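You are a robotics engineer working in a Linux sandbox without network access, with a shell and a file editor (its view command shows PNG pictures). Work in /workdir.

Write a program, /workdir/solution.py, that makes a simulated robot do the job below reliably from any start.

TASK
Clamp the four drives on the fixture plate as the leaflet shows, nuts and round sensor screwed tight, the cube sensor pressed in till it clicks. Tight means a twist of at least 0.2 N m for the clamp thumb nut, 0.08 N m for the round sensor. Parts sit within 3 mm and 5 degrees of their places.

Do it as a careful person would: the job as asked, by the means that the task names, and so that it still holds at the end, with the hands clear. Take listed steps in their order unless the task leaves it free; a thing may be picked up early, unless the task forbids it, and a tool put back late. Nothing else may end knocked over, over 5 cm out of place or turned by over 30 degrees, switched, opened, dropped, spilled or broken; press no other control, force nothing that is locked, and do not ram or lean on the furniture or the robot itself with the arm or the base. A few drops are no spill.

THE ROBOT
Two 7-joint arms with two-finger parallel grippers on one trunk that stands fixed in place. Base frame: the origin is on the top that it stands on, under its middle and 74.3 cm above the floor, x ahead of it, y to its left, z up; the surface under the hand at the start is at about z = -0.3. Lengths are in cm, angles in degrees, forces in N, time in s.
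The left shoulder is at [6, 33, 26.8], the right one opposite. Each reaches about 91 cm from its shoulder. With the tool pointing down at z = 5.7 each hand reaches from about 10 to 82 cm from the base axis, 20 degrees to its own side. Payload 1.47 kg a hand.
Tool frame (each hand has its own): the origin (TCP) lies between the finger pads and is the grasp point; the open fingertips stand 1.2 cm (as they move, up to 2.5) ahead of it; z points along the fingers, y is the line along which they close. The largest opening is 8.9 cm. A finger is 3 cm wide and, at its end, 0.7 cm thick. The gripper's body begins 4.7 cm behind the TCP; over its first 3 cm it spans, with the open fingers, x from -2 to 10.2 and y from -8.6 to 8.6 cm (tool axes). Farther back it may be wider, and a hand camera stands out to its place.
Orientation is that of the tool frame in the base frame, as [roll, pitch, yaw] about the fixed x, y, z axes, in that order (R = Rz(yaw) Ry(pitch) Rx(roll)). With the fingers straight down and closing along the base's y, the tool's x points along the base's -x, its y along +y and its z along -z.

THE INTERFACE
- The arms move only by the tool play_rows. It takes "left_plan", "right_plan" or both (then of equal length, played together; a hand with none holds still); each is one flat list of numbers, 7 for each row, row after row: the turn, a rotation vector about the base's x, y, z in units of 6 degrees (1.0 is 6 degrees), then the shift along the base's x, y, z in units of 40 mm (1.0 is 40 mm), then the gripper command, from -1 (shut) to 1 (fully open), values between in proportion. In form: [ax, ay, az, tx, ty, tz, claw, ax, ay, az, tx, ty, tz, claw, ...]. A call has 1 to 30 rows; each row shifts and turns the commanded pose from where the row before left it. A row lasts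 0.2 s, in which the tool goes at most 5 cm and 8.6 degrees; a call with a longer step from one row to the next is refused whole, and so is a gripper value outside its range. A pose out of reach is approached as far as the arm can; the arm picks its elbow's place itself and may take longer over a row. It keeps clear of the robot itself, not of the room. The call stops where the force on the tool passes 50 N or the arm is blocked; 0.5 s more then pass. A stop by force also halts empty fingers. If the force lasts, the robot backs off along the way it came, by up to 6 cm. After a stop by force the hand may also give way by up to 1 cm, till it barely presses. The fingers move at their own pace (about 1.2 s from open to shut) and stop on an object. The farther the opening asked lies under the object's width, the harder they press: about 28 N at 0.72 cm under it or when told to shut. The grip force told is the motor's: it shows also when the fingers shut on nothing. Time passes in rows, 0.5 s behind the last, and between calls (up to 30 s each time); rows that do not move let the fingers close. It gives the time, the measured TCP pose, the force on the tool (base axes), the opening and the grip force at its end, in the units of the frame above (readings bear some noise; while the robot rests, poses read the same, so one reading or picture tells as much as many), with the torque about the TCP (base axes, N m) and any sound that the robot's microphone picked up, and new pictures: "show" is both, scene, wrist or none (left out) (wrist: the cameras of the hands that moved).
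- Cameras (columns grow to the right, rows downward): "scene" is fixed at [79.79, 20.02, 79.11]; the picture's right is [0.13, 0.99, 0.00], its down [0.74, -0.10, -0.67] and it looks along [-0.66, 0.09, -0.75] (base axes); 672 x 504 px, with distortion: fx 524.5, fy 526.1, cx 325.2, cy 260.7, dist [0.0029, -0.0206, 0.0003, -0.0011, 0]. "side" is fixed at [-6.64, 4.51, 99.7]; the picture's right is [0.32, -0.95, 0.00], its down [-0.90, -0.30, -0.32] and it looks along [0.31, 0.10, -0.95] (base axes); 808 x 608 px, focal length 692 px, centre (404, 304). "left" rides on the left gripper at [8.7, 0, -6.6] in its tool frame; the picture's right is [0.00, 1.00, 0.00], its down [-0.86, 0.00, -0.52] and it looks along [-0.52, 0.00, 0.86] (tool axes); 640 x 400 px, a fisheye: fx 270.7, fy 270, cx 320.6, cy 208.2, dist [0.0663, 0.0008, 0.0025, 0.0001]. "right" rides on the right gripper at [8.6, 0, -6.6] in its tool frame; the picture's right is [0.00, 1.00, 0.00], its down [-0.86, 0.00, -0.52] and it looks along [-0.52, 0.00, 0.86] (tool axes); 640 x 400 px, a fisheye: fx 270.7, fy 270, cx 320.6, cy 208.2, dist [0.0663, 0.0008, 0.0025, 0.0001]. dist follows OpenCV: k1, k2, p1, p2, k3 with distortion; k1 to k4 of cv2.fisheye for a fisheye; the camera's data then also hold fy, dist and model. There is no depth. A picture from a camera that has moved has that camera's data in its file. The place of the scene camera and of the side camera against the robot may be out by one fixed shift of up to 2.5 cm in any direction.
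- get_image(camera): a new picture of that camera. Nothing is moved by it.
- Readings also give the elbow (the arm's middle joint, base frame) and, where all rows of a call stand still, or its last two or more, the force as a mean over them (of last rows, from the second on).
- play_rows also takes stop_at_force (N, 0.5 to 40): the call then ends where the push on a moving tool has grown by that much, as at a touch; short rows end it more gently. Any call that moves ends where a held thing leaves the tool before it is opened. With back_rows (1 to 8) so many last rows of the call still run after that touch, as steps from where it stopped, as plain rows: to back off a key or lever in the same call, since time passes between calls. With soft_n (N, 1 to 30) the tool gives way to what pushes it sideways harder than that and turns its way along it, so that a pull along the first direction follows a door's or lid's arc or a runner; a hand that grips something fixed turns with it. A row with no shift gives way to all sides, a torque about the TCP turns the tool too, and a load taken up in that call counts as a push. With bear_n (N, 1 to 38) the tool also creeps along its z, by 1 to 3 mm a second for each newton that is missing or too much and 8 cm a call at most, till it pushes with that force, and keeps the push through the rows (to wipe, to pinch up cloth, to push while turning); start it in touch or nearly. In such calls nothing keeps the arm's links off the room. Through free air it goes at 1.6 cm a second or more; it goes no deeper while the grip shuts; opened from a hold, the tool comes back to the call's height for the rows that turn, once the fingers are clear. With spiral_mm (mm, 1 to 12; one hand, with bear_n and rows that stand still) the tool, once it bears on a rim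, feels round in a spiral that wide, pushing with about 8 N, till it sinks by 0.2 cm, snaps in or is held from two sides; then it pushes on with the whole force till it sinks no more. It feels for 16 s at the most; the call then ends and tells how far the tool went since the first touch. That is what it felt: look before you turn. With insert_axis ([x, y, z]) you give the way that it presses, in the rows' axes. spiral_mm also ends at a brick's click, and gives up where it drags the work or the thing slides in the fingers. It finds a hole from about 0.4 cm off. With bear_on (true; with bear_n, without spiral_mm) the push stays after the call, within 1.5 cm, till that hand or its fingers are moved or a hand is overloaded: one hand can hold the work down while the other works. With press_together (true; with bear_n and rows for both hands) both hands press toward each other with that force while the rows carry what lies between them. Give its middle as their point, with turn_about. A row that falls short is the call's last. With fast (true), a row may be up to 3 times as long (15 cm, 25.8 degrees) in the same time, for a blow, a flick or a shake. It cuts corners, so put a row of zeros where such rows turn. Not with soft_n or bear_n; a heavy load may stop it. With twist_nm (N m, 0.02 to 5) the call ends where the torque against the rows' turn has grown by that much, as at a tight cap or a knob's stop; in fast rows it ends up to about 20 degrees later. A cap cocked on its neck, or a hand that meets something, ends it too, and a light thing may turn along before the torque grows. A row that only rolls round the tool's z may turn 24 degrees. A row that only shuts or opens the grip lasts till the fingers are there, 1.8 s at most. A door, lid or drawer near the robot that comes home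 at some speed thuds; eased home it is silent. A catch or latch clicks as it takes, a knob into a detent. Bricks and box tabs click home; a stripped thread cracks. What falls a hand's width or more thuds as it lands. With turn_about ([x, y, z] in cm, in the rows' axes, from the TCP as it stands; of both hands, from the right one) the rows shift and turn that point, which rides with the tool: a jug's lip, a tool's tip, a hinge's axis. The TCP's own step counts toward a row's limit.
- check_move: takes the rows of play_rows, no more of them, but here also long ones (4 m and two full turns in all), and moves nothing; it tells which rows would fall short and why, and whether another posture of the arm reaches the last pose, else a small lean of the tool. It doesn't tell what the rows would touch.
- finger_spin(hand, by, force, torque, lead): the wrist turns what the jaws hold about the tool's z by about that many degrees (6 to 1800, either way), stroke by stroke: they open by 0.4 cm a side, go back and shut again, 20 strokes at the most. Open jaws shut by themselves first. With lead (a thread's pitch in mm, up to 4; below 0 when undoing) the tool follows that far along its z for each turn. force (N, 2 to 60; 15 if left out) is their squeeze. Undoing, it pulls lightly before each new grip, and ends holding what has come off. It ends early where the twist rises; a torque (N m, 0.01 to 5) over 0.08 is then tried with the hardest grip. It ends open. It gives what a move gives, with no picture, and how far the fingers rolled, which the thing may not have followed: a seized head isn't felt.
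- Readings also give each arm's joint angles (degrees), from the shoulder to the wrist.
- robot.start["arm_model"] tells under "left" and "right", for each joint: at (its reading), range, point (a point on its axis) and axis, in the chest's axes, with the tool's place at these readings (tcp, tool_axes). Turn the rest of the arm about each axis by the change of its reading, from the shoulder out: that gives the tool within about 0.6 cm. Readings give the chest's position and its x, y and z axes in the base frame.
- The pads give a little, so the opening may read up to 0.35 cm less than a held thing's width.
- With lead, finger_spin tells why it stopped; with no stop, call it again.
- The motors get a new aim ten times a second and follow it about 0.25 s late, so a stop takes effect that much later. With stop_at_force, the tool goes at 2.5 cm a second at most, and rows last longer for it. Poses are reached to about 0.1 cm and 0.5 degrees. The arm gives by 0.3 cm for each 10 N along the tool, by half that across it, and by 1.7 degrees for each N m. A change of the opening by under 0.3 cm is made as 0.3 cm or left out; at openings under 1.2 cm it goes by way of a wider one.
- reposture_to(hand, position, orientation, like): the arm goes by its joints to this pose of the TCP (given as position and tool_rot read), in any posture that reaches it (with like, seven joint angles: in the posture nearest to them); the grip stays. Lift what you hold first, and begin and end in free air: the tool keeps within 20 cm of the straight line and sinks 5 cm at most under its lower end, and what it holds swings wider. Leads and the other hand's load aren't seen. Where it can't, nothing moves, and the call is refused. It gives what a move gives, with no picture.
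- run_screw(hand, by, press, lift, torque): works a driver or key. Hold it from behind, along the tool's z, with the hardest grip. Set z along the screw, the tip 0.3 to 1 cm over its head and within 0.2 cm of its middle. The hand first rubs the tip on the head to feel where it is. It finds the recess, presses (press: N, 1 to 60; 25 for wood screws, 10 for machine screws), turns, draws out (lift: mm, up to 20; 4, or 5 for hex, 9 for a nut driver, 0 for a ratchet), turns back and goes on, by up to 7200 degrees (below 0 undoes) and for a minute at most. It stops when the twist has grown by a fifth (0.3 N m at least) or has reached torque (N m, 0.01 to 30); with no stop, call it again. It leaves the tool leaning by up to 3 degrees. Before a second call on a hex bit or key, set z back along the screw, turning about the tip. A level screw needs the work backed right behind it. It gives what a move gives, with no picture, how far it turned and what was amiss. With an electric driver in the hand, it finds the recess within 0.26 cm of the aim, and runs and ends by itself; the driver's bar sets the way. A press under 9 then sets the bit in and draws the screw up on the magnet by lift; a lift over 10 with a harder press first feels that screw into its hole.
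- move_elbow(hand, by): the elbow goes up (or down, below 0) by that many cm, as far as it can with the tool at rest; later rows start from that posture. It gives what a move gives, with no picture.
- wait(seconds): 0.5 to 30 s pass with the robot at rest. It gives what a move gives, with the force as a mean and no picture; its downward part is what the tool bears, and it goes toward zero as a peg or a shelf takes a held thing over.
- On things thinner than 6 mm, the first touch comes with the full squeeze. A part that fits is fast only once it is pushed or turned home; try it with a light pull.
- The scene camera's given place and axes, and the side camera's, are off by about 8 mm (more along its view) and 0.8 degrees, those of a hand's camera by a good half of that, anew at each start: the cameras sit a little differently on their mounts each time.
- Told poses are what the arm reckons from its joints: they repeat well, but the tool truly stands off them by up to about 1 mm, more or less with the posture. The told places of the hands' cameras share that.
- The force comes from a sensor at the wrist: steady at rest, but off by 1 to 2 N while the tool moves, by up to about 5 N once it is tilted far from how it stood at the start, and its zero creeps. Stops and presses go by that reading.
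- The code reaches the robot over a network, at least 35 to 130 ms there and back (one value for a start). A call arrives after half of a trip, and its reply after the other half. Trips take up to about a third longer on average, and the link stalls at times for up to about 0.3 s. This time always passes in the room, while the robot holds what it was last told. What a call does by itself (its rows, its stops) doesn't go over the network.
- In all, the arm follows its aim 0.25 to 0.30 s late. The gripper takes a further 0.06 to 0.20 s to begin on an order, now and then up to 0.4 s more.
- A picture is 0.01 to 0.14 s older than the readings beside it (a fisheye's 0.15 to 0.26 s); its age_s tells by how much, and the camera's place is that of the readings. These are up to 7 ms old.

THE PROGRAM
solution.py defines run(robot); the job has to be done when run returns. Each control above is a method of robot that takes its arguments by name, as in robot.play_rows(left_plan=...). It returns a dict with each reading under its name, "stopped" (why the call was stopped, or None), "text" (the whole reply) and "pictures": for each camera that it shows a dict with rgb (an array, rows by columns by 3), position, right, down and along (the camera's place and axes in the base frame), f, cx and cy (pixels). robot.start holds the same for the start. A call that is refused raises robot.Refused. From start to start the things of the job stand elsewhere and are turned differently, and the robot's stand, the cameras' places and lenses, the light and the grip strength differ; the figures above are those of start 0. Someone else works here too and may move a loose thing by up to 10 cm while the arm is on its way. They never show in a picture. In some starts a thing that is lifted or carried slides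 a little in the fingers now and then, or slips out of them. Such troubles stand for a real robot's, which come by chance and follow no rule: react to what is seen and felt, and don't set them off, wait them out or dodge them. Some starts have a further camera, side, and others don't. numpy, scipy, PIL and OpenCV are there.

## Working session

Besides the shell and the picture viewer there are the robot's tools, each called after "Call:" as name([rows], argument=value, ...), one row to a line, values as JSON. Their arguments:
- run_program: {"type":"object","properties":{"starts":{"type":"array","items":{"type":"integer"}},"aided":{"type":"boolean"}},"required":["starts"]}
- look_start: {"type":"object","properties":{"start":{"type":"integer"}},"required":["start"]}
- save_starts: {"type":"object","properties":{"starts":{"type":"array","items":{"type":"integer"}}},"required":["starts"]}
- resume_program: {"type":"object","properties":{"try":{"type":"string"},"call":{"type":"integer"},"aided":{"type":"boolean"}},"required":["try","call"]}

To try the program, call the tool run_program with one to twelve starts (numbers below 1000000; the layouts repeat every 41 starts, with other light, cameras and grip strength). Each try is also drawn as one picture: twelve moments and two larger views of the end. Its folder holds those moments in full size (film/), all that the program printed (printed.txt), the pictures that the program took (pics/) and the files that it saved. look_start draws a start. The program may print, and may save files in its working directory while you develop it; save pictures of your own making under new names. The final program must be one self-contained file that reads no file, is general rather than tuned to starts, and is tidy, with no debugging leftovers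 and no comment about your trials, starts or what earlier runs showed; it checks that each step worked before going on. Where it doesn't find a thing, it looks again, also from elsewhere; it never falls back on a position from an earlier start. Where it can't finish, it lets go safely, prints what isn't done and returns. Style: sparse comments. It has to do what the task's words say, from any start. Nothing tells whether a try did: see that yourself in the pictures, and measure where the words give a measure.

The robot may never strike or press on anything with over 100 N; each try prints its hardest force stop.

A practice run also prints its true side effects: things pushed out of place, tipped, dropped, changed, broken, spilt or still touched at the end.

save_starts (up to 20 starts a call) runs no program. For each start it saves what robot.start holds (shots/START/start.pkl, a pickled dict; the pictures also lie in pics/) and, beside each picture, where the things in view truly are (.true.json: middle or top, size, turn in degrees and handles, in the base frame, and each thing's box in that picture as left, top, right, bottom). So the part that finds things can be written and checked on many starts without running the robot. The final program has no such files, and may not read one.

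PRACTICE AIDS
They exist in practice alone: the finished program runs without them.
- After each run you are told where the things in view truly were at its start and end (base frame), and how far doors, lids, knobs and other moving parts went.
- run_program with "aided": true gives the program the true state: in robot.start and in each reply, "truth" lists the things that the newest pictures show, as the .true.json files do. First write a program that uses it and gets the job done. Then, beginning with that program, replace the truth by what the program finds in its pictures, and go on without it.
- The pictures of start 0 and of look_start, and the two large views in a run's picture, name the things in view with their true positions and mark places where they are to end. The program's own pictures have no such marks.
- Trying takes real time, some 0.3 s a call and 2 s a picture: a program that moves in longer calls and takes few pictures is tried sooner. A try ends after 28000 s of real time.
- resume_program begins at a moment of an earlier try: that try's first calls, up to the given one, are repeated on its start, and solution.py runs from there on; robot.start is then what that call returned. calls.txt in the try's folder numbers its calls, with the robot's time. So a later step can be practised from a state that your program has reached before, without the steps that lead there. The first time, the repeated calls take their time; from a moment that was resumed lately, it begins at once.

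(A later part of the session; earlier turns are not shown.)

```bash
cd /workdir && cat src/h_finding.py src/k_grasps.py
```

```text
from g_motion import *  #dev


# ---------------------------------------------------------------- finding things

LAYER = 0.6
FLOORS = (0.0, BOARD_TOP, PLATE_TOP, 2.4)
# Each kind's telling paint, the least score of a true fit, and the sides that can face up, the usual one first.
LOOKS = {
    "plate": ("pale", 0.35, [Z]),
    "board": ("dark", 0.45, [Z]),
    "rack": ("dark", 0.35, [Z]),
    "full board": ("dark", 0.4, [Z]),
    "full rack": ("blue", 0.25, [Z]),
    "comb": ("cream", 0.35, [Z, Y, -Y, -Z, X, -X]),
    "bar": ("pale", 0.36, [Z, -Z, Y, X]),
    "sleeve": ("black", 0.2, [Z, X]),
    "nut": ("brass", 0.35, [Z, -Z, X]),
    "round": ("maroon", 0.3, [unit((0, 1, -0.05)), Z]),
    "cube": ("purple", 0.3, [X, Z]),
    **{colour: ("brass" if colour == "yellow" else colour, 0.25, [Z, X, -X, Y, -Y]) for colour in DRIVES},
}
# Turns after which a part looks nearly the same.
DOUBLES = {
    "round": [turn(Y, 180)],
    "cube": [turn(X, 90), turn(X, 180), turn(X, 270), turn(Y, 90), turn(Y, 270)],
    **dict.fromkeys(("plate", "full board", "full rack", "comb") + DRIVES, [turn(Z, 180)]),
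}


def likeness(part, fit):
    """1 or more where a fit shows the part; the round sensor shows little of itself from above."""
    return fit.score / LOOKS[part.kind][1] * (2.7 if part.kind == "round" and tilt_of(fit.pose) < 20 else 1)


def resting(shape, up):
    """The shape's pose with this side up, over the origin and touching z = 0."""
    T = pose(R=Rotation.align_vectors([Z], [up])[0].as_matrix()) @ pose(-shape.centre)
    return shift(z=-apply(T, shape.corners)[:, 2].min()) @ T


def on_grid(level):
    return np.dstack([GRID, np.full(GRID.shape[:2], level)])


class Census:
    """For points over the bench, the share of some views in which they show each paint."""

    def __init__(self, views, world):
        self.views, self.world, self.level = views, world, world.level
        self.sights, self.shares = {}, {}

    def sight(self, layer):
        if layer not in self.sights:
            P, self.sights[layer] = on_grid(self.level + layer * LAYER), []
            for view in self.views:
                pixels = view.project(P)
                weight = view.lookup(view.open_area, pixels) * view.frames(pixels) * np.minimum(40 / norm(P - view.eye), 1.3) ** 3
                self.sights[layer].append((np.float32(pixels), np.float32(weight)))
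        return self.sights[layer]

    def share(self, paint, layer):
        if (paint, layer) not in self.shares:
            sights = self.sight(layer)
            shown = sum(view.lookup(view.masks[paint], pixels) * weight for view, (pixels, weight) in zip(self.views, sights))
            self.shares[paint, layer] = shown / (sum(weight for _, weight in sights) + 0.3)
        return self.shares[paint, layer]

    def guesses(self, part, up, base, area, count):
        """The poses, with this side up at this height, at which the colours suit a part best."""
        shape, paint, rng = part.shape, LOOKS[part.kind][0], np.random.default_rng(0)
        T = shift(z=base) @ resting(shape, up)
        P, N, colours = apply(T, shape.skin), shape.skin_normals @ T[:3, :3].T, shape.skin_paints
        upper = (N[:, 2] > 0.5) | (P[:, 2] > max(base + 3, P[:, 2].max() - 1.5))
        inside = [(P[i], colours[i]) for i in rng.permutation(np.flatnonzero(upper & np.isin(colours, list(self.views[0].masks))))[:70]]
        top = P[colours == paint, 2].max()
        ring = (P + 0.8 * N)[(np.abs(N[:, 2]) < 0.5) & (P[:, 2] <= top)]
        if part.kind == "round" and up[2] > 0.5:
            # Slanted views show an upright band in front of the foot of its axis.
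            inside, top = [((base + z) * Z, colour) for z, colour in ((0, paint), (LAYER, paint), (3, "olive"))], base
        ring = ring[body_distance(apply(inv(T), ring) - shape.centre, shape.half, shape.is_round) > 0.5]
        ring = rng.permutation(ring) * [1, 1, 0] + top * Z
        side = np.round(np.arctan2(*(ring[:, :2] / np.abs(ring[:, :2]).max(0)).T) / (np.pi / 2)) % 4

        likely = ndimage.maximum_filter(self.share(paint, round(top / LAYER)), 4 * int(shape.half.max()) + 3)
        cells = np.argwhere(area & (likely > min(0.35, 0.6 * likely[area].max(initial=0))))
        yaws = np.arange(0, 360, 7.5 if np.ptp(P[:, :2]) > 5 else 22.5)

        def shown(point, its_paint):
            padded = np.pad(self.share(its_paint, round(point[2] / LAYER)), 40)
            steps, stride = np.round((spin(2, np.radians(yaws)) @ point)[:, :2] / CELL).astype(int), [padded.shape[1], 1]
            return padded.ravel()[((cells + 40) @ stride)[:, None] + steps @ stride]

        beside = [sum(shown(p, paint) for p in group) / max(len(group), 1) for group in (ring[side == k][:12] for k in range(4))]
        scores = sum(shown(*probe) for probe in inside) / len(inside) - 0.4 * (np.mean(beside, 0) + np.max(beside, 0))
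        found = []
        while len(found) < count and scores.max(initial=0) > 0.08:
            i, k = np.unravel_index(scores.argmax(), scores.shape)
            found.append((scores[i, k], flat(*GRID[tuple(cells[i])], self.level, yaws[k]) @ T))
            alike = (np.abs(wrap(yaws - yaws[k], 180)) < 35) | (shape.is_round and abs(up[2]) > 0.5)
            scores[np.ix_(norm(cells - cells[i]) * CELL < max(1.5, 0.5 * shape.half.max()), alike)] = 0
        return found

    def find(self, part, ups, bases, near=None):
        """Looks for a part on the given sides and heights; sets its pose and tells whether it was found."""
        world, shape, others = self.world, part.shape, self.world.around(part)
        P = on_grid(self.level + 1)
        area = ndimage.binary_dilation(world.bench if world.bare is None else world.bare > 0, iterations=3)
        area &= world.robot_distance(P) > 0
        if near is not None:
            area &= norm(GRID - near[:2]) < 18
        guesses = []
        for up, base in itertools.product(ups, bases):
            free, P = area.copy(), on_grid(self.level + base)[area]
            if not (up[2] > 0.5 and base == HOLDER_FLOORS.get(part.kind)):
                middle = apply(resting(shape, up), shape.centre)
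                free[area] = ((world.part_distance(P + middle, [part]) > shape.half.min() - 0.7)
                              & (world.part_distance(P, [part]) < (0.7 if base else np.inf)))
            for twin, _ in others:
                if twin.kind == part.kind:
                    free &= norm(GRID - twin.centre[:2]) > 1.5
            guesses += self.guesses(part, up, base, free, 2 if base else 5)
        guesses.sort(key=lambda guess: -guess[0])
        size = shape.half.max()
        spread = leeway(0.3, 0.3, 8 / size, min(10, 20 / size))
        poses = [T for score, T in guesses[:6 if len(ups) == 1 else 24] if score > 0.35 * guesses[0][0]]
        if part.kind != "cube":
            poses = [double for T in poses for double in doubles(part, T)]
        fits = [Fit(best_views(self.views, shape, T, others, 4), shape, T, spread, others) for T in poses]
        fits = [f for f in fits if f.evidence > 15 and world.supports(part, f.pose)]
        self.note = [round(float(g[0]), 2) for g in guesses[:3]], [round(float(f.score), 2) for f in fits], None  #dev
        if not fits:
            return False
        best = max(fits, key=lambda fit: likeness(part, fit))
        best = settle_double(best_views(self.views, shape, best.pose, others, 7), part, best.pose, others)
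        self.note = *self.note[:2], best  #dev
        if likeness(part, best) < 1:
            return False
        part.lay(best.pose)
        return True


def best_views(views, shape, T, others, count):
    P = apply(T, shape.skin[::len(shape.skin) // 40])
    worth = [view.sees(P, others).mean() / norm(view.eye - P.mean(0)) ** 2 for view in views]
    return [views[i] for i in np.argsort(worth)[::-1][:count]]


def pin_tint(views, shape, T, others):
    """How brassy the pictures are where a sensor in this pose has its pin."""
    pin, tints = np.array([[0, 0, 2 * shape.half[2] - 0.25]]), []
    for view in views:
        if view.sees(apply(T, pin), others)[0] and not shape.solids[0].hides(pin, apply(inv(T), view.eye))[0]:
            r, g, b = np.log(view.lookup(view.image, view.project(apply(T, pin[0]))) + 8)
            tints.append((r + g) / 2 - b + 0.2)
    return np.sum(tints) / (len(tints) + 0.5)


def doubles(part, T):
    pivot = part.shape.solids[0].centre if part.kind == "cube" else part.shape.centre
    return [T] + [T @ about(pivot, double) for double in DOUBLES.get(part.kind, [])]


def settle_double(views, part, T, others):
    """The fit at the right one of the poses in which a part looks nearly the same."""
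    shape = part.shape
    spread = leeway(0.12, 0.12, 4 / shape.half.max(), 4 / shape.half.max())

    def merit(A):
        if part.kind == "cube":
            return pin_tint(views, shape, A, others)
        if part.kind == "plate":
            return Fit(views, BOSS_SHAPE, A, leeway(0.05, 0.05, 0.1, 0.1), others).edges
        return Fit(views, shape, A, spread, others).total

    settle_double.note = sorted(round(merit(A), 2) for A in doubles(part, T))[::-1][:2]  #dev
    return Fit(views, shape, max(doubles(part, T), key=merit), spread, others)


def bench_seen(census):
    """The cells that show the bench or a known part on it."""
    world = census.world
    shown = ndimage.binary_opening(census.share("bench", 0) > 0.22, iterations=2)
    patches, _ = ndimage.label(shown | (world.part_distance(on_grid(world.level + 0.3)) < 0.8))
    sure = ndimage.binary_erosion(census.share("bench", 0) > 0.7, iterations=4)
    return np.isin(patches, patches[sure])


def outline_bench(census):
    seen = bench_seen(census)
    outline = cv2.convexHull(np.int32(np.argwhere(seen)[:, ::-1]))
    census.world.bench = cv2.fillConvexPoly(np.zeros(seen.shape, np.uint8), outline, 1) > 0


def map_bench(census):
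    """Notes where the leaflets and unknown things stand, and where the bench is bare."""
    world, seen = census.world, bench_seen(census)
    far = GRID[..., 0] > LEAFLET_NEAREST
    behind = far & (np.cumsum(seen[::-1], 0)[::-1] == 0) & (GRID[..., 1] < GRID[seen & far, 1].max())
    behind = ndimage.binary_opening(behind, np.ones((1, 15)))
    world.leaflets = ndimage.distance_transform_edt(~behind, (CELL * np.cos(LEAFLET_LEAN), CELL)) - CELL / 2
    strange = world.bench & ~seen & (world.leaflets > 1) & (world.robot_distance(on_grid(world.level)) > 1)
    strange = ndimage.binary_opening(strange, np.ones((9, 9)))
    world.clutter = ndimage.distance_transform_edt(~strange) * CELL - CELL / 2
    world.bare = ndimage.distance_transform_edt(np.pad(world.bench & ~strange & ~behind, 1))[1:-1, 1:-1] * CELL
from h_finding import *  #dev


# ---------------------------------------------------------------- choosing grasps

CARRY_HEIGHT = 14.0
SIGHT_LINE = np.linspace((8, 0, -6), (2.5, 0, -0.3), 9)
# How far the hand rolls to either side while it screws a part on, and with how little it can make do.
SWEEPS = {"round": (45, 30, 20, 10), "nut": (30,)}


class Grasp:
    """A pose of the tool in a part's frame, given by where the fingertips end."""

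    def __init__(self, tip, approach, closing, width, spare, cost):
        self.tool = pose(tip - approach * tip_reach(width), np.c_[np.cross(closing, approach), closing, approach])
        self.width, self.opening, self.cost = width, min(width + spare, FULL_OPENING), cost


# For upright parts: ways round, width, lowest height of the pads, spare opening, shifts along the pads, leans.
ANY_WAY = tuple(range(0, 360, 30))
HOLDS = {
    "comb": ((0, 180), 2.0, 1.1, (1.2, 0.7), (0, -2.6, 2.6), (0, -15, 15, -30, 30)),
    "bar": ((0, 180), 3.0, 0.25, (1.2, 0.7), (0, -2.5, 2.5), (0, -12, 12, -25, 25)),
    "sleeve": (ANY_WAY, 1.8, 4.6, (1.2,), (0,), (0, -20, 20)),
    "nut": (ANY_WAY, 2.66, 0.5, (1.2, 0.7), (0,), (0,)),
    "round": (ANY_WAY, 1.6, 1.0, (1.2,), (0,), (0,)),
    "cube": ((0, 90, 180, 270), 1.6, 0.75, (1.2,), (0,), (0,)),
    **dict.fromkeys(DRIVES, ((90, 270), 0.7, 4.7, (0.65,), (0, -2, 2), (0, -15, 15, -30, 30))),
}


def upright_grasps(part):
    ways, width, floor, spares, offsets, leans = HOLDS[part.kind]
    for way, spare, offset, lean in itertools.product(ways, spares, offsets, np.radians(leans)):
        along, closing = turn(Z, way)[:3, :2].T
        yield Grasp(along * (offset + 0.7 * np.sin(lean)) + Z * (floor + 1.5 * abs(np.sin(lean))),
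                    along * np.sin(lean) - Z * np.cos(lean), closing, width, spare,
                    1.2 * abs(offset) + 8 * abs(lean) + 3 * (spares[0] - spare))


def extent(shape, direction):
    reach = shape.corners @ direction
    return reach.min(), reach.max()


def turning_grasps(part, up, new_up):
    """Slanted grasps with which a part can be set down on another side."""
    (floor, top), (new_floor, new_top) = extent(part.shape, up), extent(part.shape, new_up)
    width = np.ptp(extent(part.shape, np.cross(up, new_up)))
    for side, slant, cost in ((1, 34, 0), (1, 27, 1.5), (-1, 56, 0.5), (-1, 63, 2)):
        s, c = np.sin(np.radians(slant)), np.cos(np.radians(slant))
        tip = (up * max(floor + 0.25 + 1.5 * s, (floor + top) / 2 - c, top - 3.5)
               + new_up * max(new_floor + 0.2 + 1.5 * c, (new_floor + new_top) / 2 - 1.5 * s - c))
        yield Grasp(tip, -c * up - s * new_up, side * np.cross(new_up, up), width, 1.2, cost)


def shifting_grasps(part, up):
    """Grasps that need only be good enough to carry a part, as it lies, to a better spot."""
    shape = part.shape
    first = X if abs(up[2]) > 0.5 else Z
    floor, top = extent(shape, up)
    for way in ANY_WAY if shape.is_round and abs(up[2]) > 0.5 else (0, 90, 180, 270):
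        along = apply(turn(up, way), first)
        closing = np.cross(up, along)
        sides, ends = extent(shape, closing), extent(shape, along)
        if np.ptp(sides) > 7.5:
            continue
        for depth, offset, lean in itertools.product((2.2, 0.9), (0, -1, 1), np.radians((0, -20, 20, -40, 40))):
            out = offset * np.clip(0.3 * np.ptp(ends), 1.0, 4.0)
            tip = (along * (np.mean(ends) + out + 0.7 * np.sin(lean)) + closing * np.mean(sides)
                   + up * (max(floor + 0.2, top - depth) + 1.5 * abs(np.sin(lean))))
            yield Grasp(tip, along * np.sin(lean) - up * np.cos(lean), closing, np.ptp(sides), 0.9,
                        2 * abs(offset) + 8 * abs(lean) + 2 * (depth < 1) + 3 * abs(closing[2]))


def raised(T, world, part=None, held=None):
    """The pose straight above at which the fingers, and what they hold, pass over everything."""
    lowest = T[2, 3] - 2.5 if part is None else apply(T @ held, part.shape.corners)[:, 2].min()
    return shift(z=max(world.level + CARRY_HEIGHT - lowest, 0)) @ T


def crowding(world, T, grasp, without):
    """How tight the hand sits between other things; infinite where it does not fit."""
    cost = 0.0
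    for P, least, ample, lowest in zip(hand_points((grasp.width, grasp.opening)), (0.12, 0.45), (0.6, 1.5), (0.0, 0.7)):
        P = apply(T, P)
        room = min(world.distance(P, without, 2.0).min(), world.robot_distance(P[::3]).min() - 1)
        if room < least or P[:, 2].min() < world.level + lowest:
            return np.inf
        cost += 5 * max(0, 1 - room / ample) ** 2
    return cost + 2 * (world.part_distance(apply(T, SIGHT_LINE), without).min() < 0.6)


def swings(T, sweep):
    return [T @ turn(Z, a) for a in np.linspace(-sweep, sweep, 7)] if sweep else [T]


def tightness(hand, part, grasp, T, sweep):
    return max(crowding(hand.world, swing, grasp, [part]) for swing in swings(T, sweep))


def arm_strain(hand, part, grasp, T, sweep):
    return hand.postures([raised(T, hand.world, part, inv(grasp.tool)), T] + swings(T, 1.3 * sweep)[::6])[1].min(initial=np.inf)


def seat_sweep(hands, part, seats):
    """The widest of a part's sweeps for which there is room at a seat; None if no hand gets there."""
    for sweep, grasp, seat in itertools.product(SWEEPS.get(part.kind, [0]), upright_grasps(part), seats):
        T = seat @ grasp.tool
        if np.isfinite(tightness(hands[0], part, grasp, T, sweep)):
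            if any(np.isfinite(arm_strain(hand, part, grasp, T, sweep)) for hand in hands):
                return sweep
    return None


def choose(hands, part, grasps, goals, sweep=0, leads_on=None):
    """The best hand, grasp and goal for bringing a part to one of the goals (pose, cost), or None.

    Without `leads_on`, which has to approve of the goal, the first that works is taken.
    """
    world, options, known = hands[0].world, [], {}
    goals = [(goal, extra + gap(part.pose, goal)[1] / 150) for goal, extra in goals]
    for grasp in grasps:
        cost = grasp.cost + crowding(world, part.pose @ grasp.tool, grasp, [part])
        if np.isfinite(cost):
            options += [(cost + extra + i, hand, grasp, goal) for goal, extra in goals for i, hand in enumerate(hands)]

    def once(measure, hand, grasp, T, roll):
        key = (measure, hand, grasp.opening, roll, *T.round(2).ravel())
        if key not in known:
            known[key] = measure(hand, part, grasp, T, roll)
        return known[key]

    best, least, verdicts = None, np.inf, {}
    for cost, hand, grasp, goal in sorted(options, key=lambda option: option[0]):
        for measure, user, where, roll in ((arm_strain, hand, part.pose, 0), (tightness, hands[0], goal, sweep),
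                                           (arm_strain, hand, goal, sweep)):
            if cost < least - 1:
                cost += once(measure, user, grasp, where @ grasp.tool, roll)
        if cost < least - 1:
            if not leads_on:
                return hand, grasp, goal
            if id(goal) not in verdicts:
                verdicts[id(goal)] = leads_on(goal)
            if verdicts[id(goal)]:
                best, least = (hand, grasp, goal), cost
    return best


SIDES = (Z, X, -X, Y, -Y, -Z)


def side_up(T):
    return max(SIDES, key=lambda side: side @ T[2, :3])


def next_sides(shape, up):
    """The sides to turn up next, on the shortest way to upright."""
    def can_turn(a, b):
        return abs(a @ b) < 0.5 and np.ptp(extent(shape, np.cross(a, b))) < 7.5

    return [Z] if can_turn(up, Z) else [side for side in SIDES if can_turn(up, side) and can_turn(side, Z)]


def bench_goals(world, part, up):
    """Poses on free spots of the bench with the given side up, and their costs."""
    P = on_grid(world.level + 0.3)[::3, ::3].reshape(-1, 3)
    room = np.min([on_map(world.bare, P) - 1, world.part_distance(P, [part], 8.0), world.robot_distance(P) - 5, P[:, 0] - 10], 0)
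    cost = 0.7 * (8 - room) + norm(P - part.last_seen) / 15
    spots, goals = [], []
    for i in np.argsort(np.where(room > 2.5, cost, np.inf))[:np.sum(room > 2.5)]:
        if len(spots) < 8 and all(norm(P[i] - P[j]) > 5 for j in spots):
            spots.append(i)
    for i, yaw in itertools.product(spots, ANY_WAY):
        T = flat(*P[i, :2], world.level, yaw) @ resting(part.shape, up)
        body = apply(T, part.shape.skin[::5])
        if min(world.distance(body, [part]).min(), on_map(world.bare, body).min()) > 1.2:
            goals.append((T, cost[i]))
    return goals


def plan(hands, part, seats, sweep, look_ahead=True):
    """The next move toward a seat: into it, onto another side, or else to a spot with more room."""
    world, up = hands[0].world, side_up(part.pose)

    def leads_on(goal):
        if any(goal is seat for seat in seats):
            return True
        here, part.pose = part.pose, goal
        found = plan(hands, part, seats, sweep, False)
        part.pose = here
        return found

    def moves():
        if up is Z:
            yield upright_grasps(part), [(seat, 0) for seat in seats], sweep
        else:
            for side in next_sides(part.shape, up):
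                yield turning_grasps(part, up, side), bench_goals(world, part, side), 0
        if look_ahead:
            yield shifting_grasps(part, up), bench_goals(world, part, up), 0

    return next(filter(None, (choose(hands, part, *move, look_ahead and leads_on) for move in moves())), None)
```

```bash
cd /workdir && cat src/m_looking.py src/n_job.py
```

```text
from k_grasps import *  #dev


# ---------------------------------------------------------------- the leaflet's steps

class Step:
    """A part, its seat on another part, the ways round that it fits, and how far over the seat it meets its guide."""

    def __init__(self, part, base, seat, ways, entry):
        self.part, self.base, self.entry = part, base, entry
        self.seats = [seat @ turn(Z, way) for way in ways]
        self.fastened = part.kind not in ("round", "nut", "cube")
        self.done, self.hunches, self.sweep = False, [], 0

    def misfit(self):
        """How far the part is beside its seat, over it, and turned from it."""
        places = [inv(self.base.pose @ seat) @ self.part.pose for seat in self.seats]
        angle = tilt_of(places[0]) if self.part.shape.is_round else min(gap(np.eye(4), T)[1] for T in places)
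        return norm(places[0][:2, 3]), places[0][2, 3], angle

    def sits(self, height=0.28):
        aside, over, angle = self.misfit()
        return aside < 0.3 and -0.4 < over < height and angle < 5


def leaflet_steps(plate):
    bar, bar_seat = Part("bar", "clamp bar"), SLEEVE_SEAT + SLEEVE_LENGTH
    pairs = (("first", -1), ("second", 1))
    return [
        Step(Part("round", "round sensor"), plate, shift(*BOSS, BOSS_TOP), range(0, 360, 10), BOSS_STUD_TOP - BOSS_TOP),
        *(Step(Part("comb", f"{nth} comb"), plate, flat(0, side * POCKET_Y, PLATE_TOP, 90 + 90 * side), [0], RIM_TOP - PLATE_TOP)
          for nth, side in pairs),
        *(Step(Part(colour, f"{colour} drive"), plate, shift(x, 0, PLATE_TOP + SLOT_FLOOR), [0], 3 - SLOT_FLOOR)
          for colour, x in zip(DRIVES, SLOTS)),
        *(Step(Part("sleeve", f"{nth} sleeve"), plate, shift(side * STUD_X, 0, SLEEVE_SEAT), ANY_WAY, STUD_TOP - SLEEVE_SEAT)
          for nth, side in pairs),
        Step(bar, plate, shift(z=bar_seat), (0, 180), STUD_TOP - bar_seat),
        *(Step(Part("nut", f"{nth} thumb nut"), plate, shift(side * STUD_X, 0, bar_seat + BAR_THICKNESS), ANY_WAY,
               STUD_TOP - bar_seat - BAR_THICKNESS) for nth, side in pairs),
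        Step(Part("cube", "cube sensor"), bar, shift(z=BAR_THICKNESS), (0, 90, 180, 270), CLIP_TOP - BAR_THICKNESS),
    ]


# ---------------------------------------------------------------- keeping track of the parts

# Where each camera goes for the first look round: x, y, z, heading, lean.
SURVEY = {
    "right": [(26, -12, 36, 10, 12), (26, -4, 36, -70, 14), (45, -8, 36, 180, 5), (34, 12, 34, 120, 8), (22, 2, 34, 60, 14)],
    "left": [(28, 60, 38, 10, 12), (33, 44, 38, -85, 14), (46, 40, 38, 180, 5), (44, 16, 36, 160, 5), (32, 16, 36, 80, 14),
             (24, 8, 36, -10, 12)],
}


def camera_pose(x, y, z, heading, lean):
    return flat(x, y, z, heading) @ DOWN @ turn(Y, lean) @ shift(-8.6, 0, 6.5)


class Scout:
    """Finds the parts, and finds them again when they are not where they were."""

    def __init__(self, world, hands, plate, steps):
        self.world, self.hands, self.plate, self.steps = world, hands, plate, steps

    def tour(self):
        views = []
        for name, stations in SURVEY.items():
            hand = next(hand for hand in self.hands if hand.name == name)
            for station in stations:
                with contextlib.suppress(NoWay):
                    hand.travel([camera_pose(*station)])
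                    views.append(self.open_look(hand))
        return views

    @staticmethod
    def open_look(hand):
        if not hand.load and hand.asked < FULL_OPENING:
            hand.grip(FULL_OPENING)
        return hand.look()

    def circle(self, point, count=4):
        """Views of a place from several sides."""
        def stations(hand):
            found = []
            for heading in range(-180, 180, 45):
                out = turn(Z, heading)[:2, 0]
                poses = (camera_pose(*(point[:2] - radius * out), self.world.level + 27, heading, 6) for radius in (15, 10, 4))
                poses = (raised(T, self.world, hand.load, hand.held) for T in poses)
                found += itertools.islice((T for T in poses if hand.postures([T])[1].min(initial=np.inf) < 8), 1)
            return hand, found

        loaded = [hand for hand in self.hands if hand.load]
        hand, poses = max(map(stations, loaded or self.hands), key=lambda option: min(len(option[1]), 6))
        poses = [poses[i] for i in sorted({i * len(poses) // count for i in range(count * bool(poses))})]
        views = []
        while poses:
            nearest = int(np.argmin([np.abs(hand.postures([T])[0][0] - hand.joints).max() for T in poses]))
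            with contextlib.suppress(NoWay):
                hand.travel([poses.pop(nearest)])
                views.append(self.open_look(hand))
        return views

    def survey(self):
        world, views = self.world, self.tour()
        calibrate(views)
        outline_bench(Census(views, world))
        end = GRID[world.bench, 1].max()
        if end > 55:
            views += self.circle(np.array([28, end - 13]))
        census = Census(views, world)
        outline_bench(census)
        if not census.find(self.plate, [Z], [0.0]):
            self.locate(self.plate)
        world.level = self.plate.pose[2, 3]
        census = Census(views, world)
        for kind, stock in STOCK.items():
            full, holder = Part(f"full {kind}", kind), Part(kind, kind)
            world.parts.append(holder)
            if census.find(full, [Z], [0.0]):
                holder.lay(full.pose)
                for item, place in stock:
                    next(p for p in world.parts if p.kind == item and p.pose is None).lay(full.pose @ place)
        for part in sorted(world.parts, key=lambda p: -p.shape.half.max()):
            if part.pose is None and not census.find(part, LOOKS[part.kind][2][:1], [0.0, BOARD_TOP]):
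                census.find(part, LOOKS[part.kind][2], FLOORS)
        map_bench(census)

    def fit(self, part, views, T, aside, up=0.08):
        size = part.shape.half.max()
        tilt = min(4.0, 30 * up / size)
        others = self.world.around(part) + [view.load for view in views[-1:] if view.load]
        spread = leeway(aside, up, tilt, min(8.0, 50 * aside / size))
        return Fit(best_views(views, part.shape, T, others, 4), part.shape, T, spread, others)

    def follow(self, part, views, aside, up=0.08):
        """Refines a resting part's pose; tells whether the views show it there."""
        fit = self.fit(part, views, part.pose, aside, up)
        if fit.evidence < 6 or likeness(part, fit) < 1:
            return False
        self.move(part, fit.pose)
        return True

    def move(self, part, T):
        """Notes a new pose; what is built on the plate goes along with it."""
        if part is self.plate:
            for step in self.steps:
                if step.done:
                    step.part.lay(T @ inv(part.pose) @ step.part.pose)
        part.lay(T)

    def review(self, sought, views, near, hunches):
        """Checks the loose parts round a place, and searches the views for those that are gone."""
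        world, built, gone = self.world, [step.part for step in self.steps if step.done], {}
        for part in world.parts:
            if part is sought or part not in built and part.pose is not None and (near is None or norm((part.centre - near)[:2]) < 16):
                poses = [T for T in [part.pose] + (hunches if part is sought else []) if T is not None]
                best = max((self.fit(part, views, T, 0.25, 0.3 if part is sought else 0.08) for T in poses),
                           key=lambda fit: likeness(part, fit), default=None)
                if best and best.evidence > 15 and likeness(part, best) > 1:
                    self.move(part, best.pose)
                elif part is sought or best.evidence > 40:
                    gone[part], part.pose = part.pose, None
        census = Census(views, world)
        for part, old in sorted(gone.items(), key=lambda item: -item[0].shape.half.max()):
            found = census.find(part, LOOKS[part.kind][2], FLOORS, None if near is None else part.last_seen)
            if part is self.plate and old is not None:
                new, part.pose = part.pose, old
                self.move(part, new if found else old)
            gone[part] = found
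        if gone.get(sought, True) and sought is not self.plate:
            sought.lay(settle_double(views, sought, sought.pose, world.around(sought)).pose)
        return gone.get(sought, True)

    def locate(self, part, hunches=()):
        """Looks for a part round where it was last seen, then all over the bench."""
        near = part.last_seen
        if near is not None:
            views = self.circle(near)
            if len(views) > 1 and self.review(part, views, near, list(hunches)):
                return
        if any(hand.load for hand in self.hands) or not self.review(part, self.tour(), None, list(hunches)):
            raise Trouble(f"the {part.name} is not to be seen")

    def sight_load(self, hand, view):
        """Refines how the held part sits between the pads, where it can slide and tip."""
        shape, T, axes = hand.load.shape, view.tool @ hand.held, view.tool[:3, :3]
        close = Fit([view], shape, T, leeway((0.05, 0.02), 0.05, (0.2, 0.7), 0.2, axes))
        wide = Fit([view], shape, T, leeway((0.35, 0.02), 0.35, (0.2, 7), 0.2, axes))
        slid = wide.edges > close.edges + 0.05 and wide.total > close.total
        best = wide if slid else close
        if best.edges > 0.35:
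            hand.held = inv(view.tool) @ best.pose
        self.note = close, wide, slid  #dev
from m_looking import *  #dev


# ---------------------------------------------------------------- doing the job

# Sideways offsets, along and across the pads, at which a part is offered to its seat.
PROBES = [(0, 0), (0, 0), (0.12, 0), (-0.12, 0), (0, 0.1), (0, -0.1), (0.25, 0), (-0.25, 0),
          (0.15, 0.15), (-0.15, -0.15), (0.15, -0.15), (-0.15, 0.15)]
# Torque, lead in mm, most turns.
THREADS = {"round": (0.12, 0.6, 7), "nut": (0.3, 1.1, 11)}
MOST_PUSH = 44.0


class Job:
    def __init__(self, robot):
        self.world, readings = World(), dict(robot.start)
        self.hands = left, right = [Hand(robot, name, readings, self.world) for name in HANDS]
        left.other, right.other = right, left
        self.plate = Part("plate", "fixture plate")
        self.steps = leaflet_steps(self.plate)
        self.world.parts += [self.plate] + [step.part for step in self.steps]
        self.scout = Scout(self.world, self.hands, self.plate, self.steps)

    def above(self, hand, T):
        return raised(T, self.world, hand.load, hand.held)

    def withdraw(self, hand):
        """Rises from the work; an empty hand first slackens its fingers."""
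        high = self.above(hand, hand.aim)
        if gap(high, hand.aim)[0] > 0.1:
            if not hand.load and hand.asked < hand.opening - 0.2:
                hand.grip(hand.opening + 0.7)
            hand.line(high, 8)

    def reach(self, hand, part, grasp):
        """Follows a part by sight till the fingers hold it."""
        def hover():
            return raised(part.pose @ grasp.tool, self.world, part, inv(grasp.tool))

        hand.travel([hover(), part.pose @ grasp.tool])
        hand.grip(grasp.opening)
        views = [hand.look()]
        if not self.scout.follow(part, views, 0.25):
            raise Trouble(f"the {part.name} is no longer where it was")
        out = part.pose[:3, :3] @ side_up(part.pose)
        near = pose(4 * out) @ part.pose @ grasp.tool
        if not hand.feel(near):
            raise Trouble(f"something is in the way of the {part.name}")
        views.append(hand.look())
        before = part.centre
        if not self.scout.follow(part, views[1:], 0.25) or norm(part.centre - before) > 0.3:
            raise Trouble(f"the {part.name} is no longer where it was")
        self.scout.follow(part, views, 0.08)
        T = part.pose @ grasp.tool
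        if not hand.feel(T) and gap(hand.pose, T)[0] > 0.3:
            raise Trouble(f"the fingers do not get round the {part.name}")
        miss = untwist(inv(hand.pose) @ T) * [1, 0, 1, 0, 1, 0]
        hand.grip(0)
        if abs(hand.opening - grasp.width) > 0.35:
            raise Trouble(f"the fingers did not close on the {part.name}")
        hand.load, hand.held, hand.load_width = part, twist(miss) @ inv(grasp.tool), hand.opening
        origin, part.pose = part.pose, None
        return origin

    def lift(self, hand):
        if not hand.feel(shift(z=2.5) @ hand.aim, 38):
            raise Trouble(f"the {hand.load.name} is stuck")
        self.withdraw(hand)

    def bring(self, hand, place, base, entry, sweep=0):
        """Carries the load to just over a place, given on a base part or else in the room; gives the tool's pose for it."""
        part = hand.load

        def target():
            return (base.pose @ place if base else place) @ inv(hand.held)

        def carry():
            hand.travel([self.above(hand, target()), target()] + swings(target(), 1.3 * sweep)[::6])
            return hand.look()

        views = [carry()]
        if base and not self.scout.follow(self.plate, views, 0.2):
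            self.scout.locate(self.plate)
            views = [carry()]
        self.scout.sight_load(hand, views[0])
        if not hand.feel(shift(z=entry + 0.8) @ target()):
            raise Trouble(f"something is in the way of the {part.name}")
        views.append(hand.look())
        self.scout.sight_load(hand, views[1])
        if base and not self.scout.follow(base, views, 0.12):
            raise Trouble(f"the {base.name} is no longer where it was")
        return target()

    def offer(self, hand, T, entry):
        """Lowers the load till it touches, and tries again a little aside while it only meets the rim."""
        threaded, bias = hand.load.kind in THREADS, np.zeros(3)
        for number, probe in enumerate(PROBES):
            offset = apply(turn(Z, yaw_of(T)), (*probe, 0))
            aimed = pose(offset + bias) @ T
            hand.feel(shift(z=max(hand.aim[2, 3] - T[2, 3], 0)) @ aimed, 8)
            hand.feel(shift(z=-0.5) @ aimed, 4 + (number > 1) * 4, 2.5 if entry > 5 else 1.5)
            miss = (hand.pose - T)[:3, 3] - offset
            if miss[2] < (entry + 0.25 if threaded and (number or norm(miss[:2]) < 0.05) else 0.3 if 0 < entry < 1 else 0.6):
                return
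            bias -= np.clip(miss, -0.1, 0.1) * [1, 1, 0]
            hand.feel(shift(z=0.5) @ hand.aim, 10)
        raise Trouble(f"the {hand.load.name} does not go into its seat")

    def let_go(self, hand, opening, T=None):
        """Opens, draws back, and tells whether the part is seen to stay in the pose expected."""
        part, hand.load = hand.load, None
        part.lay(hand.pose @ hand.held if T is None else T)
        return self.leave(hand, part, opening)

    def leave(self, hand, part, opening):
        hand.grip(opening)
        hand.feel(shift(z=4) @ hand.aim, 8)
        stays = self.scout.follow(part, [hand.look()], 0.08, 0.2)
        self.withdraw(hand)
        return stays

    def set_down(self, hand, grasp, place):
        part = hand.load
        entry = 2.0 if part.kind in HOLDER_FLOORS and side_up(place) is Z else 0.0
        self.offer(hand, self.bring(hand, place, None, entry), entry)
        if not self.let_go(hand, grasp.opening):
            raise Trouble(f"the {part.name} did not stay as it was set down")

    def screw(self, hand, part, sweep):
        """Turns a part till it is tight; the round sensor in single strokes, which keep the hand off the stud."""
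        torque, lead, turns = THREADS[part.kind]
        middle, rolled = hand.aim, 0.0
        while rolled < 360 * turns:
            stroke = 1080
            if part.kind == "round":
                stroke = 2 * sweep if rolled else sweep
                if rolled:
                    hand.line(pose(hand.aim[:3, 3], (middle @ turn(Z, -sweep))[:3, :3]))
            reply = hand.call("finger_spin", hand=hand.name, by=stroke, torque=torque, lead=lead)
            hand.aim, hand.asked = hand.pose, hand.opening
            if reply["stopped"]:
                return "torque asked" in reply["stopped"]
            rolled += max(float(reply.get("fingers rolled", stroke)), 30)
        return False

    def press(self, hand):
        """Pushes ever harder till a click is heard, steering out the side force so that the push stays straight."""
        start, zero = hand.aim, hand.rest()
        for push in np.r_[np.arange(5, MOST_PUSH, 3), [MOST_PUSH] * 3]:
            if clicked(hand) or hand.pose[2, 3] < start[2, 3] - 0.35:
                break
            if not hand.line(pose((hand.rest() - zero - push * Z) * [0.022, 0.022, 0.035]) @ hand.aim):
                break
        hand.line(pose(hand.pose[:3, 3], start[:3, :3]), 3)
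        return clicked(hand)

    def seat(self, hand, grasp, step, T):
        part, hand.heard = step.part, ""
        self.offer(hand, T, step.entry)
        hand.load = None
        part.lay(T @ hand.held)
        if part.kind in THREADS:
            step.fastened = self.screw(hand, part, step.sweep)
        elif part.kind == "cube":
            step.fastened = self.press(hand) or self.press_from_above(hand, grasp, part)
        if not (self.leave(hand, part, max(grasp.opening, hand.asked)) and step.sits()):
            raise Trouble(f"the {part.name} is not seen in its seat")
        if not step.fastened:
            raise Trouble(f"the {part.name} is not fast yet")

    def press_from_above(self, hand, grasp, cube):
        """Presses with the fingertips on the cube's top, to either side of its pin."""
        hand.grip(grasp.opening)
        hand.feel(shift(z=2) @ hand.aim)
        hand.grip(0.9)
        return not hand.feel(shift(z=-2) @ hand.aim, 4, 1.0) and self.press(hand)

    def advance(self, step):
        """Makes the next move that brings a part toward its seat."""
        part, seats = step.part, [step.base.pose @ seat for seat in step.seats]
        started = not step.fastened and step.sits(step.entry + 0.2) and step.misfit()[0] < 0.15
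        step.sweep = seat_sweep(self.hands, part, [part.pose] if started else seats)
        if step.sweep is None:
            raise Trouble(f"no hand can get at the seat of the {part.name}")
        move = plan(self.hands, part, [part.pose] if started else seats, step.sweep)
        if not move:
            raise Trouble(f"no hand can get at the {part.name}")
        hand, grasp, goal = move
        self.hands.sort(key=lambda other: other is not hand)
        seat = next((own for own, T in zip(step.seats, seats) if T is goal), None)
        origin = self.reach(hand, part, grasp)
        step.hunches = [origin]
        try:
            if started:
                return self.seat(hand, grasp, step, shift(z=seats[0][2, 3] - origin[2, 3]) @ hand.aim)
            self.lift(hand)
            if seat is None:
                return self.set_down(hand, grasp, goal)
            self.seat(hand, grasp, step, self.bring(hand, seat, step.base, step.entry, step.sweep))
        except Trouble:
            self.put_back(hand, grasp, origin)
            raise

    def put_back(self, hand, grasp, origin):
        """Frees a hand of its load: where that came from, on a free spot, or at last straight below."""
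        if hand.load:
            spots = sorted(bench_goals(self.world, hand.load, side_up(origin)), key=lambda goal: goal[1] + gap(goal[0], origin)[1] / 30)
            places = (T for T, _ in spots if np.isfinite(crowding(self.world, T @ inv(hand.held), grasp, [])))
            for place in [origin, *itertools.islice(places, 4)]:
                if hand.load:
                    with contextlib.suppress(Trouble):
                        self.withdraw(hand)
                        self.set_down(hand, grasp, place)
        self.drop_gently(hand)

    def drop_gently(self, hand):
        if hand.load:
            hand.feel(shift(z=self.world.level - hand.aim[2, 3]) @ hand.aim)
            self.let_go(hand, hand.opening + 0.7)

    def do(self, step):
        part, troubles, unsure = step.part, 0, False
        for _ in range(14):
            try:
                if unsure or part.pose is None:
                    seat = step.base.pose @ step.seats[0]
                    self.scout.locate(part, step.hunches + [seat, shift(z=min(step.entry, 1.0)) @ seat])
                    unsure = False
                if step.fastened and step.sits():
                    step.done = True
                    return
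                self.advance(step)
            except Trouble as trouble:
                print(f"Trying again: {trouble}.")
                troubles, unsure = troubles + 1, True
                self.withdraw(self.hands[0])
                if troubles > 6:
                    raise
        raise Trouble(f"the {part.name} does not get to its seat")

    def clear_away(self):
        for hand in self.hands:
            for action in (self.drop_gently, self.withdraw, Hand.park):
                with contextlib.suppress(Trouble):
                    action(hand)


def clicked(hand):
    return "snap" in hand.heard or "click" in hand.heard


def run(robot):
    job = Job(robot)
    try:
        job.scout.survey()
        for step in job.steps:
            job.do(step)
    except (Trouble, robot.Refused) as trouble:
        print(f"Stopping: {trouble}.")
    finally:
        job.clear_away()
    left = [step.part.name for step in job.steps if not step.done]
    print("Not done: " + ", ".join(left) + "." if left else "The fixture is built.")
```

```bash
cd /workdir && cat dev_log.py mk.sh build.py lg.sh sh.py dv.py
```

```text
import time as _time, pickle as _pickle, traceback as _tb
_call = Hand.call
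DEV={'n':0,'data':[],'log':open('log.txt','w'),'t0':_time.time(),'truth':[]}
np.set_printoptions(linewidth=200,suppress=True,precision=2)
def log(*a):
    print(*a,file=DEV['log'],flush=True)
def _logged(self, control, **a):
    try: r=_call(self, control, **a)
    except self.robot.Refused as e:
        log('   REFUSED',control,e,np.round(a.get('like',0)),np.round(a.get('position',0),1)); raise
    DEV['n']+=1
    if control not in('get_image',):
        L=self.readings;h=self.name
        known=('time_s','chest','left_','right_')
        extra=[l for l in r['text'].split('\n') if not l.startswith(known) and 'joints allow' not in l]
        o={k:v for k,v in a.items() if not k.endswith('plan') and k not in('position','orientation','like','hand','seconds')}
        n=len(a.get(h+'_plan',[]))//7
        if control!='wait' or extra or DEV.get('all'):
            log(f"   #{DEV['n']} {L['time_s']} {h[0]} {control[:6]}{n or ''} {o or ''} p{L[h+'_position']} r{L[h+'_tool_rot']} F{L[h+'_wrist_force']} T{L[h+'_wrist_torque']} w{L[h+'_gripper_width']}/{L[h+'_gripper_force']}".replace(', ',',').replace("'",''),
              ('q'+str(np.round(L[h+'_joint angles']).astype(int).tolist()).replace(' ','')+' d%.0f'%np.abs(self.joints-a.get('like',self.joints)).max()) if control in('reposture_to','finger_spin') else '',' | '.join(extra))
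    else:
        c=a['camera'];DEV['truth']=r.get('truth') or []
        DEV['data'].append(dict(n=DEV['n'],tag=DEV.get('tag'),hand=self.name,camera=c,pic={k:v for k,v in r['pictures'][c].items() if k!='rgb'},tool=self.pose,opening=self.opening,
             q={k.name:k.joints for k in (self,self.other)},truth=r.get('truth'),load=self.load and self.load.name,held=self.held,mount=self.mount,gains=self.gains,level=self.world.level,
             parts={p.name:(p.kind,None if p.pose is None else p.pose.copy()) for p in self.world.parts}))
    return r
Hand.call=_logged
def dump():
    _pickle.dump(DEV['data'],open('views.pkl','wb'))
    if 'job' in DEV:
        J=DEV['job'];W=J.world
        _pickle.dump(DEV.get('states',[]),open('states.pkl','wb'))
def snapshot(tag):
    J=DEV['job'];W=J.world
    DEV.setdefault('states',[]).append(dict(n=DEV['n'],tag=tag,level=W.level,maps=(W.leaflets,W.bench,W.clutter,W.bare),parts=[(p.kind,p.name,p.pose,p.last_seen) for p in W.parts],
        hands=[(h.name,h.mount,h.gains,h.aim,h.asked) for h in J.hands],steps=[(s.done,s.fastened) for s in J.steps]))
def off(part,T):
    c=[t for t in DEV['truth'] if TRUE_KINDS.get(t['name'])==part.kind]
    if T is None or not c: return '-'
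    m=apply(T,part.shape.centre);t=min(c,key=lambda t:norm(m-t['centre']))
    return 'off%s yaw%.1f tilt%.1f/%s'%(m-t['centre']+(part.kind=='board')*.8*Z,wrap(yaw_of(T)-t['yaw'],180),tilt_of(T),t['tilt'])
def patch(owner,name,after,before=None):
    f=owner[name] if isinstance(owner,dict) else getattr(owner,name)
    def g(*a,**k):
        t=_time.process_time()
        if before: before(*a,**k)
        r=f(*a,**k);DEV['dt']=_time.process_time()-t
        try: after(r,*a,**k)
        except Exception: log(_tb.format_exc())
        return r
    owner.__setitem__(name,g) if isinstance(owner,dict) else setattr(owner,name,g)
def _surveyed(r,self):
    DEV['truth']=[t for d in DEV['data'] for t in d['truth'] or []]
    log('SURVEY level %.2f cpu %.0f'%(self.world.level,DEV['dt']))
    for p in self.world.parts: log('  s',p.name,None if p.pose is None else p.centre,off(p,p.pose))
patch(Scout,'survey',_surveyed)
patch(Scout,'fit',lambda f,self,part,views,T,aside,up=.08:log('  fit v%d'%(len(DEV['data'])-1),part.name,len(views),aside,'e%.2f p%.2f s%.2f n%.0f'%(f.edges,f.paint,f.score,f.evidence),'moved',apply(f.pose,part.shape.centre)-apply(T,part.shape.centre),off(part,f.pose)))
def _sl(r,self,hand,view):
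    c,w,slid=self.note;T=view.tool@hand.held
    log('  load v%d'%(len(DEV['data'])-1),'close e%.2f n%.0f wide e%.2f'%(c.edges,c.evidence,w.edges),'SLID' if slid else '','by',apply(hand.held,hand.load.shape.centre)-apply(DEV['held'],hand.load.shape.centre),'%.1f'%gap(hand.held,DEV['held'])[1],off(hand.load,T))
patch(Scout,'sight_load',_sl,lambda self,hand,view:DEV.update(held=hand.held))
patch(Scout,'locate',lambda r,self,part,*a:log('LOCATED',part.name,part.centre,off(part,part.pose)),lambda self,part,*a:log('LOCATE',part.name))
patch(Census,'find',lambda r,self,part,*a:log('  find',part.name,r,self.note[:2],self.note[2] and 's%.2f'%self.note[2].score,'%.0fs'%DEV['dt']))
def _plan(r,hands,part,seats,sweep,ahead=True):
    if ahead: log('PLAN',part.name,'sweep',sweep,r and (r[0].name,'cost %.1f'%r[1].cost,'open %.2f'%r[1].opening,'seat' if any(r[2] is s for s in seats) else 'bench',r[2][:3,3]),'%.0fs'%DEV['dt'])
patch(globals(),'plan',_plan)
def _do(self,step):
    DEV['tag']=step.part.name;log('STEP',step.part.name,'call',DEV['n'],'t',self.hands[0].readings['time_s']);snapshot(step.part.name);dump()
patch(Job,'do',lambda r,self,step:log('DONE',step.part.name,np.array(step.misfit())),_do)
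patch(Job,'offer',lambda r,self,hand,T,entry:log('  offered',(hand.pose-T)[:3,3]),lambda self,hand,T,entry:log('  offer',T[:3,3]))
patch(Job,'__init__',lambda r,self,robot:DEV.update(job=self))
patch(Trouble,'__init__',lambda r,self,*a:log('TROUBLE',*a))
_run=run
def run(robot):
    try: _run(robot)
    except BaseException: log(_tb.format_exc());raise
    finally: log('END t',DEV['job'].hands[0].readings['time_s'],'real %.0f'%(_time.time()-DEV['t0']));dump()
#!/bin/bash
# dev build
head -2 dev_truth.py > /tmp/dev_kinds.py
python3 build.py src/[a-z]_*.py /tmp/dev_kinds.py dev_log.py "$@" && python3 -m py_compile solution.py
import sys,glob
files=sys.argv[1:] or sorted(glob.glob('src/[a-z]_*.py'))
out=''
for f in files:
    t=''.join(l for l in open(f) if '#dev' not in l or (sys.argv[1:] and 'import' not in l))
    out+=t.strip('\n')+'\n\n\n'
open('solution.py','w').write(out.rstrip('\n')+'\n')
#!/bin/bash
# lg.sh RUN START : the log without calls
grep -E '^(  (fit|s|load|offer|offered|find) |[A-Z]{3})' runs/$1_start$2/log.txt | cut -c1-${3:-170}
# sh.py RUN START NAME views... : overlays of the true pose (top) and plain crops
from dv import *
run,s,kind=sys.argv[1:4]
W,H,V=load(f'runs/{run}_start{s}',True);ims=[];ims2=[]
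for i in map(int,sys.argv[4:]):
    v=V[i];c=[t for t in v.d['truth'] if TRUE_KINDS.get(t['name'])==kind]
    t=min(c,key=lambda t:norm(v.tool[:3,3]-t['centre']));T=true_pose(t);sh=SHAPES[kind]
    u=v.project(apply(T,sh.corners));c=(u.min(0)+u.max(0))/2;half=np.ptp(u,axis=0).max()/2+10;size=300;k=size/2/half
    ims2.append(cv2.warpAffine(v.rgb[...,::-1],np.array([[k,0,size/2-k*c[0]],[0,k,size/2-k*c[1]]]),(size,size),flags=cv2.INTER_CUBIC))
    ims.append(overlay(v,sh,T,size=size))
mont(ims2+ims,'v/sh.png',len(ims))
import sys,pickle,time,glob,os;sys.path.insert(0,'src')
import importlib
globals().update({k:v for k,v in importlib.import_module(sorted(os.path.basename(f)[:-3] for f in glob.glob('src/[a-z]_*.py'))[-1]).__dict__.items() if not k.startswith('__')})
from d_vision import *
from mont import mont
import tr
exec(open('dev_truth.py').read())
np.set_printoptions(linewidth=200,suppress=True,precision=3)
class Rb: start=pickle.load(open('shots/0/start.pkl','rb'))
def load(path,told_mount=False):
    D=pickle.load(open(path+'/views.pkl','rb'));R=dict(Rb.start);W=World();H={h:Hand(Rb,h,R,W) for h in HANDS};H['left'].other=H['right'];H['right'].other=H['left'];V=[]
    pics=[f for f in sorted(glob.glob(path+'/pics/*.png'),key=lambda f:int(os.path.basename(f).split('_')[0])) if not os.path.basename(f).startswith('000_')]
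    for i,d in enumerate(D):
        if 'rgb' not in d['pic']: d['pic']['rgb']=cv2.imread(pics[i-len(D)] if path.endswith('!') else pics[i])[...,::-1].copy()
        h=d['hand'];a=H[h]
        for k in HANDS: R[k+'_joint angles']=d['q'][k]
        R[h+'_position']=d['tool'][:3,3];R[h+'_tool_rot']=Rotation.from_matrix(d['tool'][:3,:3]).as_euler('xyz',degrees=True);R[h+'_gripper_width']=d['opening']
        a.load=d['load'] and Part(d['parts'][d['load']][0],d['load']);a.held=d['held']
        if told_mount: a.mount=d['mount'];a.gains=d.get('gains',a.gains)
        v=View(d['pic'],a);v.d=d;V.append(v)
    for a in H.values(): a.load=None
    return W,H,V
def things(V):
    out=[]
    for v in V:
        for t in v.d['truth'] or []:
            if not any(t['name']==o['name'] and norm(np.subtract(t['centre'],o['centre']))<.3 for o in out): out.append(t)
    return out
def overlay(v,shape,T,others=(),size=380,half=None,found=False):
    o=Outline(v,shape,T,others,0)
    u=v.project(apply(T,shape.corners)) if not o.count else o.pixels
    c=(u.min(0)+u.max(0))/2;half=half or np.ptp(u,axis=0).max()/2+8;k=size/2/half
    im=cv2.warpAffine((255*(v.rgb[...,::-1]/255.)**.7).astype(np.uint8),np.array([[k,0,size/2-k*c[0]],[0,k,size/2-k*c[1]]]),(size,size),flags=cv2.INTER_CUBIC)
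    if o.count:
        for p,a in zip(o.pixels,o.agreement(np.zeros(6),1).max(1)): cv2.circle(im,tuple((((p-c)*k+size/2)*16).astype(int).tolist()),14,(0,255,0) if a>.4 else (0,0,255),-1,cv2.LINE_AA,4)
    return im
def loadcal(s):
    W,H,V=load(f'runs/010_start{s}');f=f'runs/010_start{s}/cal.pkl'
    if not os.path.exists(f): c=calibrate(V);pickle.dump((c,{k:(h.mount,h.gains) for k,h in H.items()}),open(f,'wb'))
    c,m=pickle.load(open(f,'rb'))
    for k,h in H.items(): h.mount,h.gains=m[k]
    return W,H,V,c
def world_at(W,v,skip=None):
    W.parts=[];W.level=v.d['level']
    for n,(k,T) in v.d['parts'].items():
        p=Part(k,n);W.parts.append(p)
        if T is not None and n!=skip: p.lay(T)
    return next((p for p in W.parts if p.name==skip),None)
```

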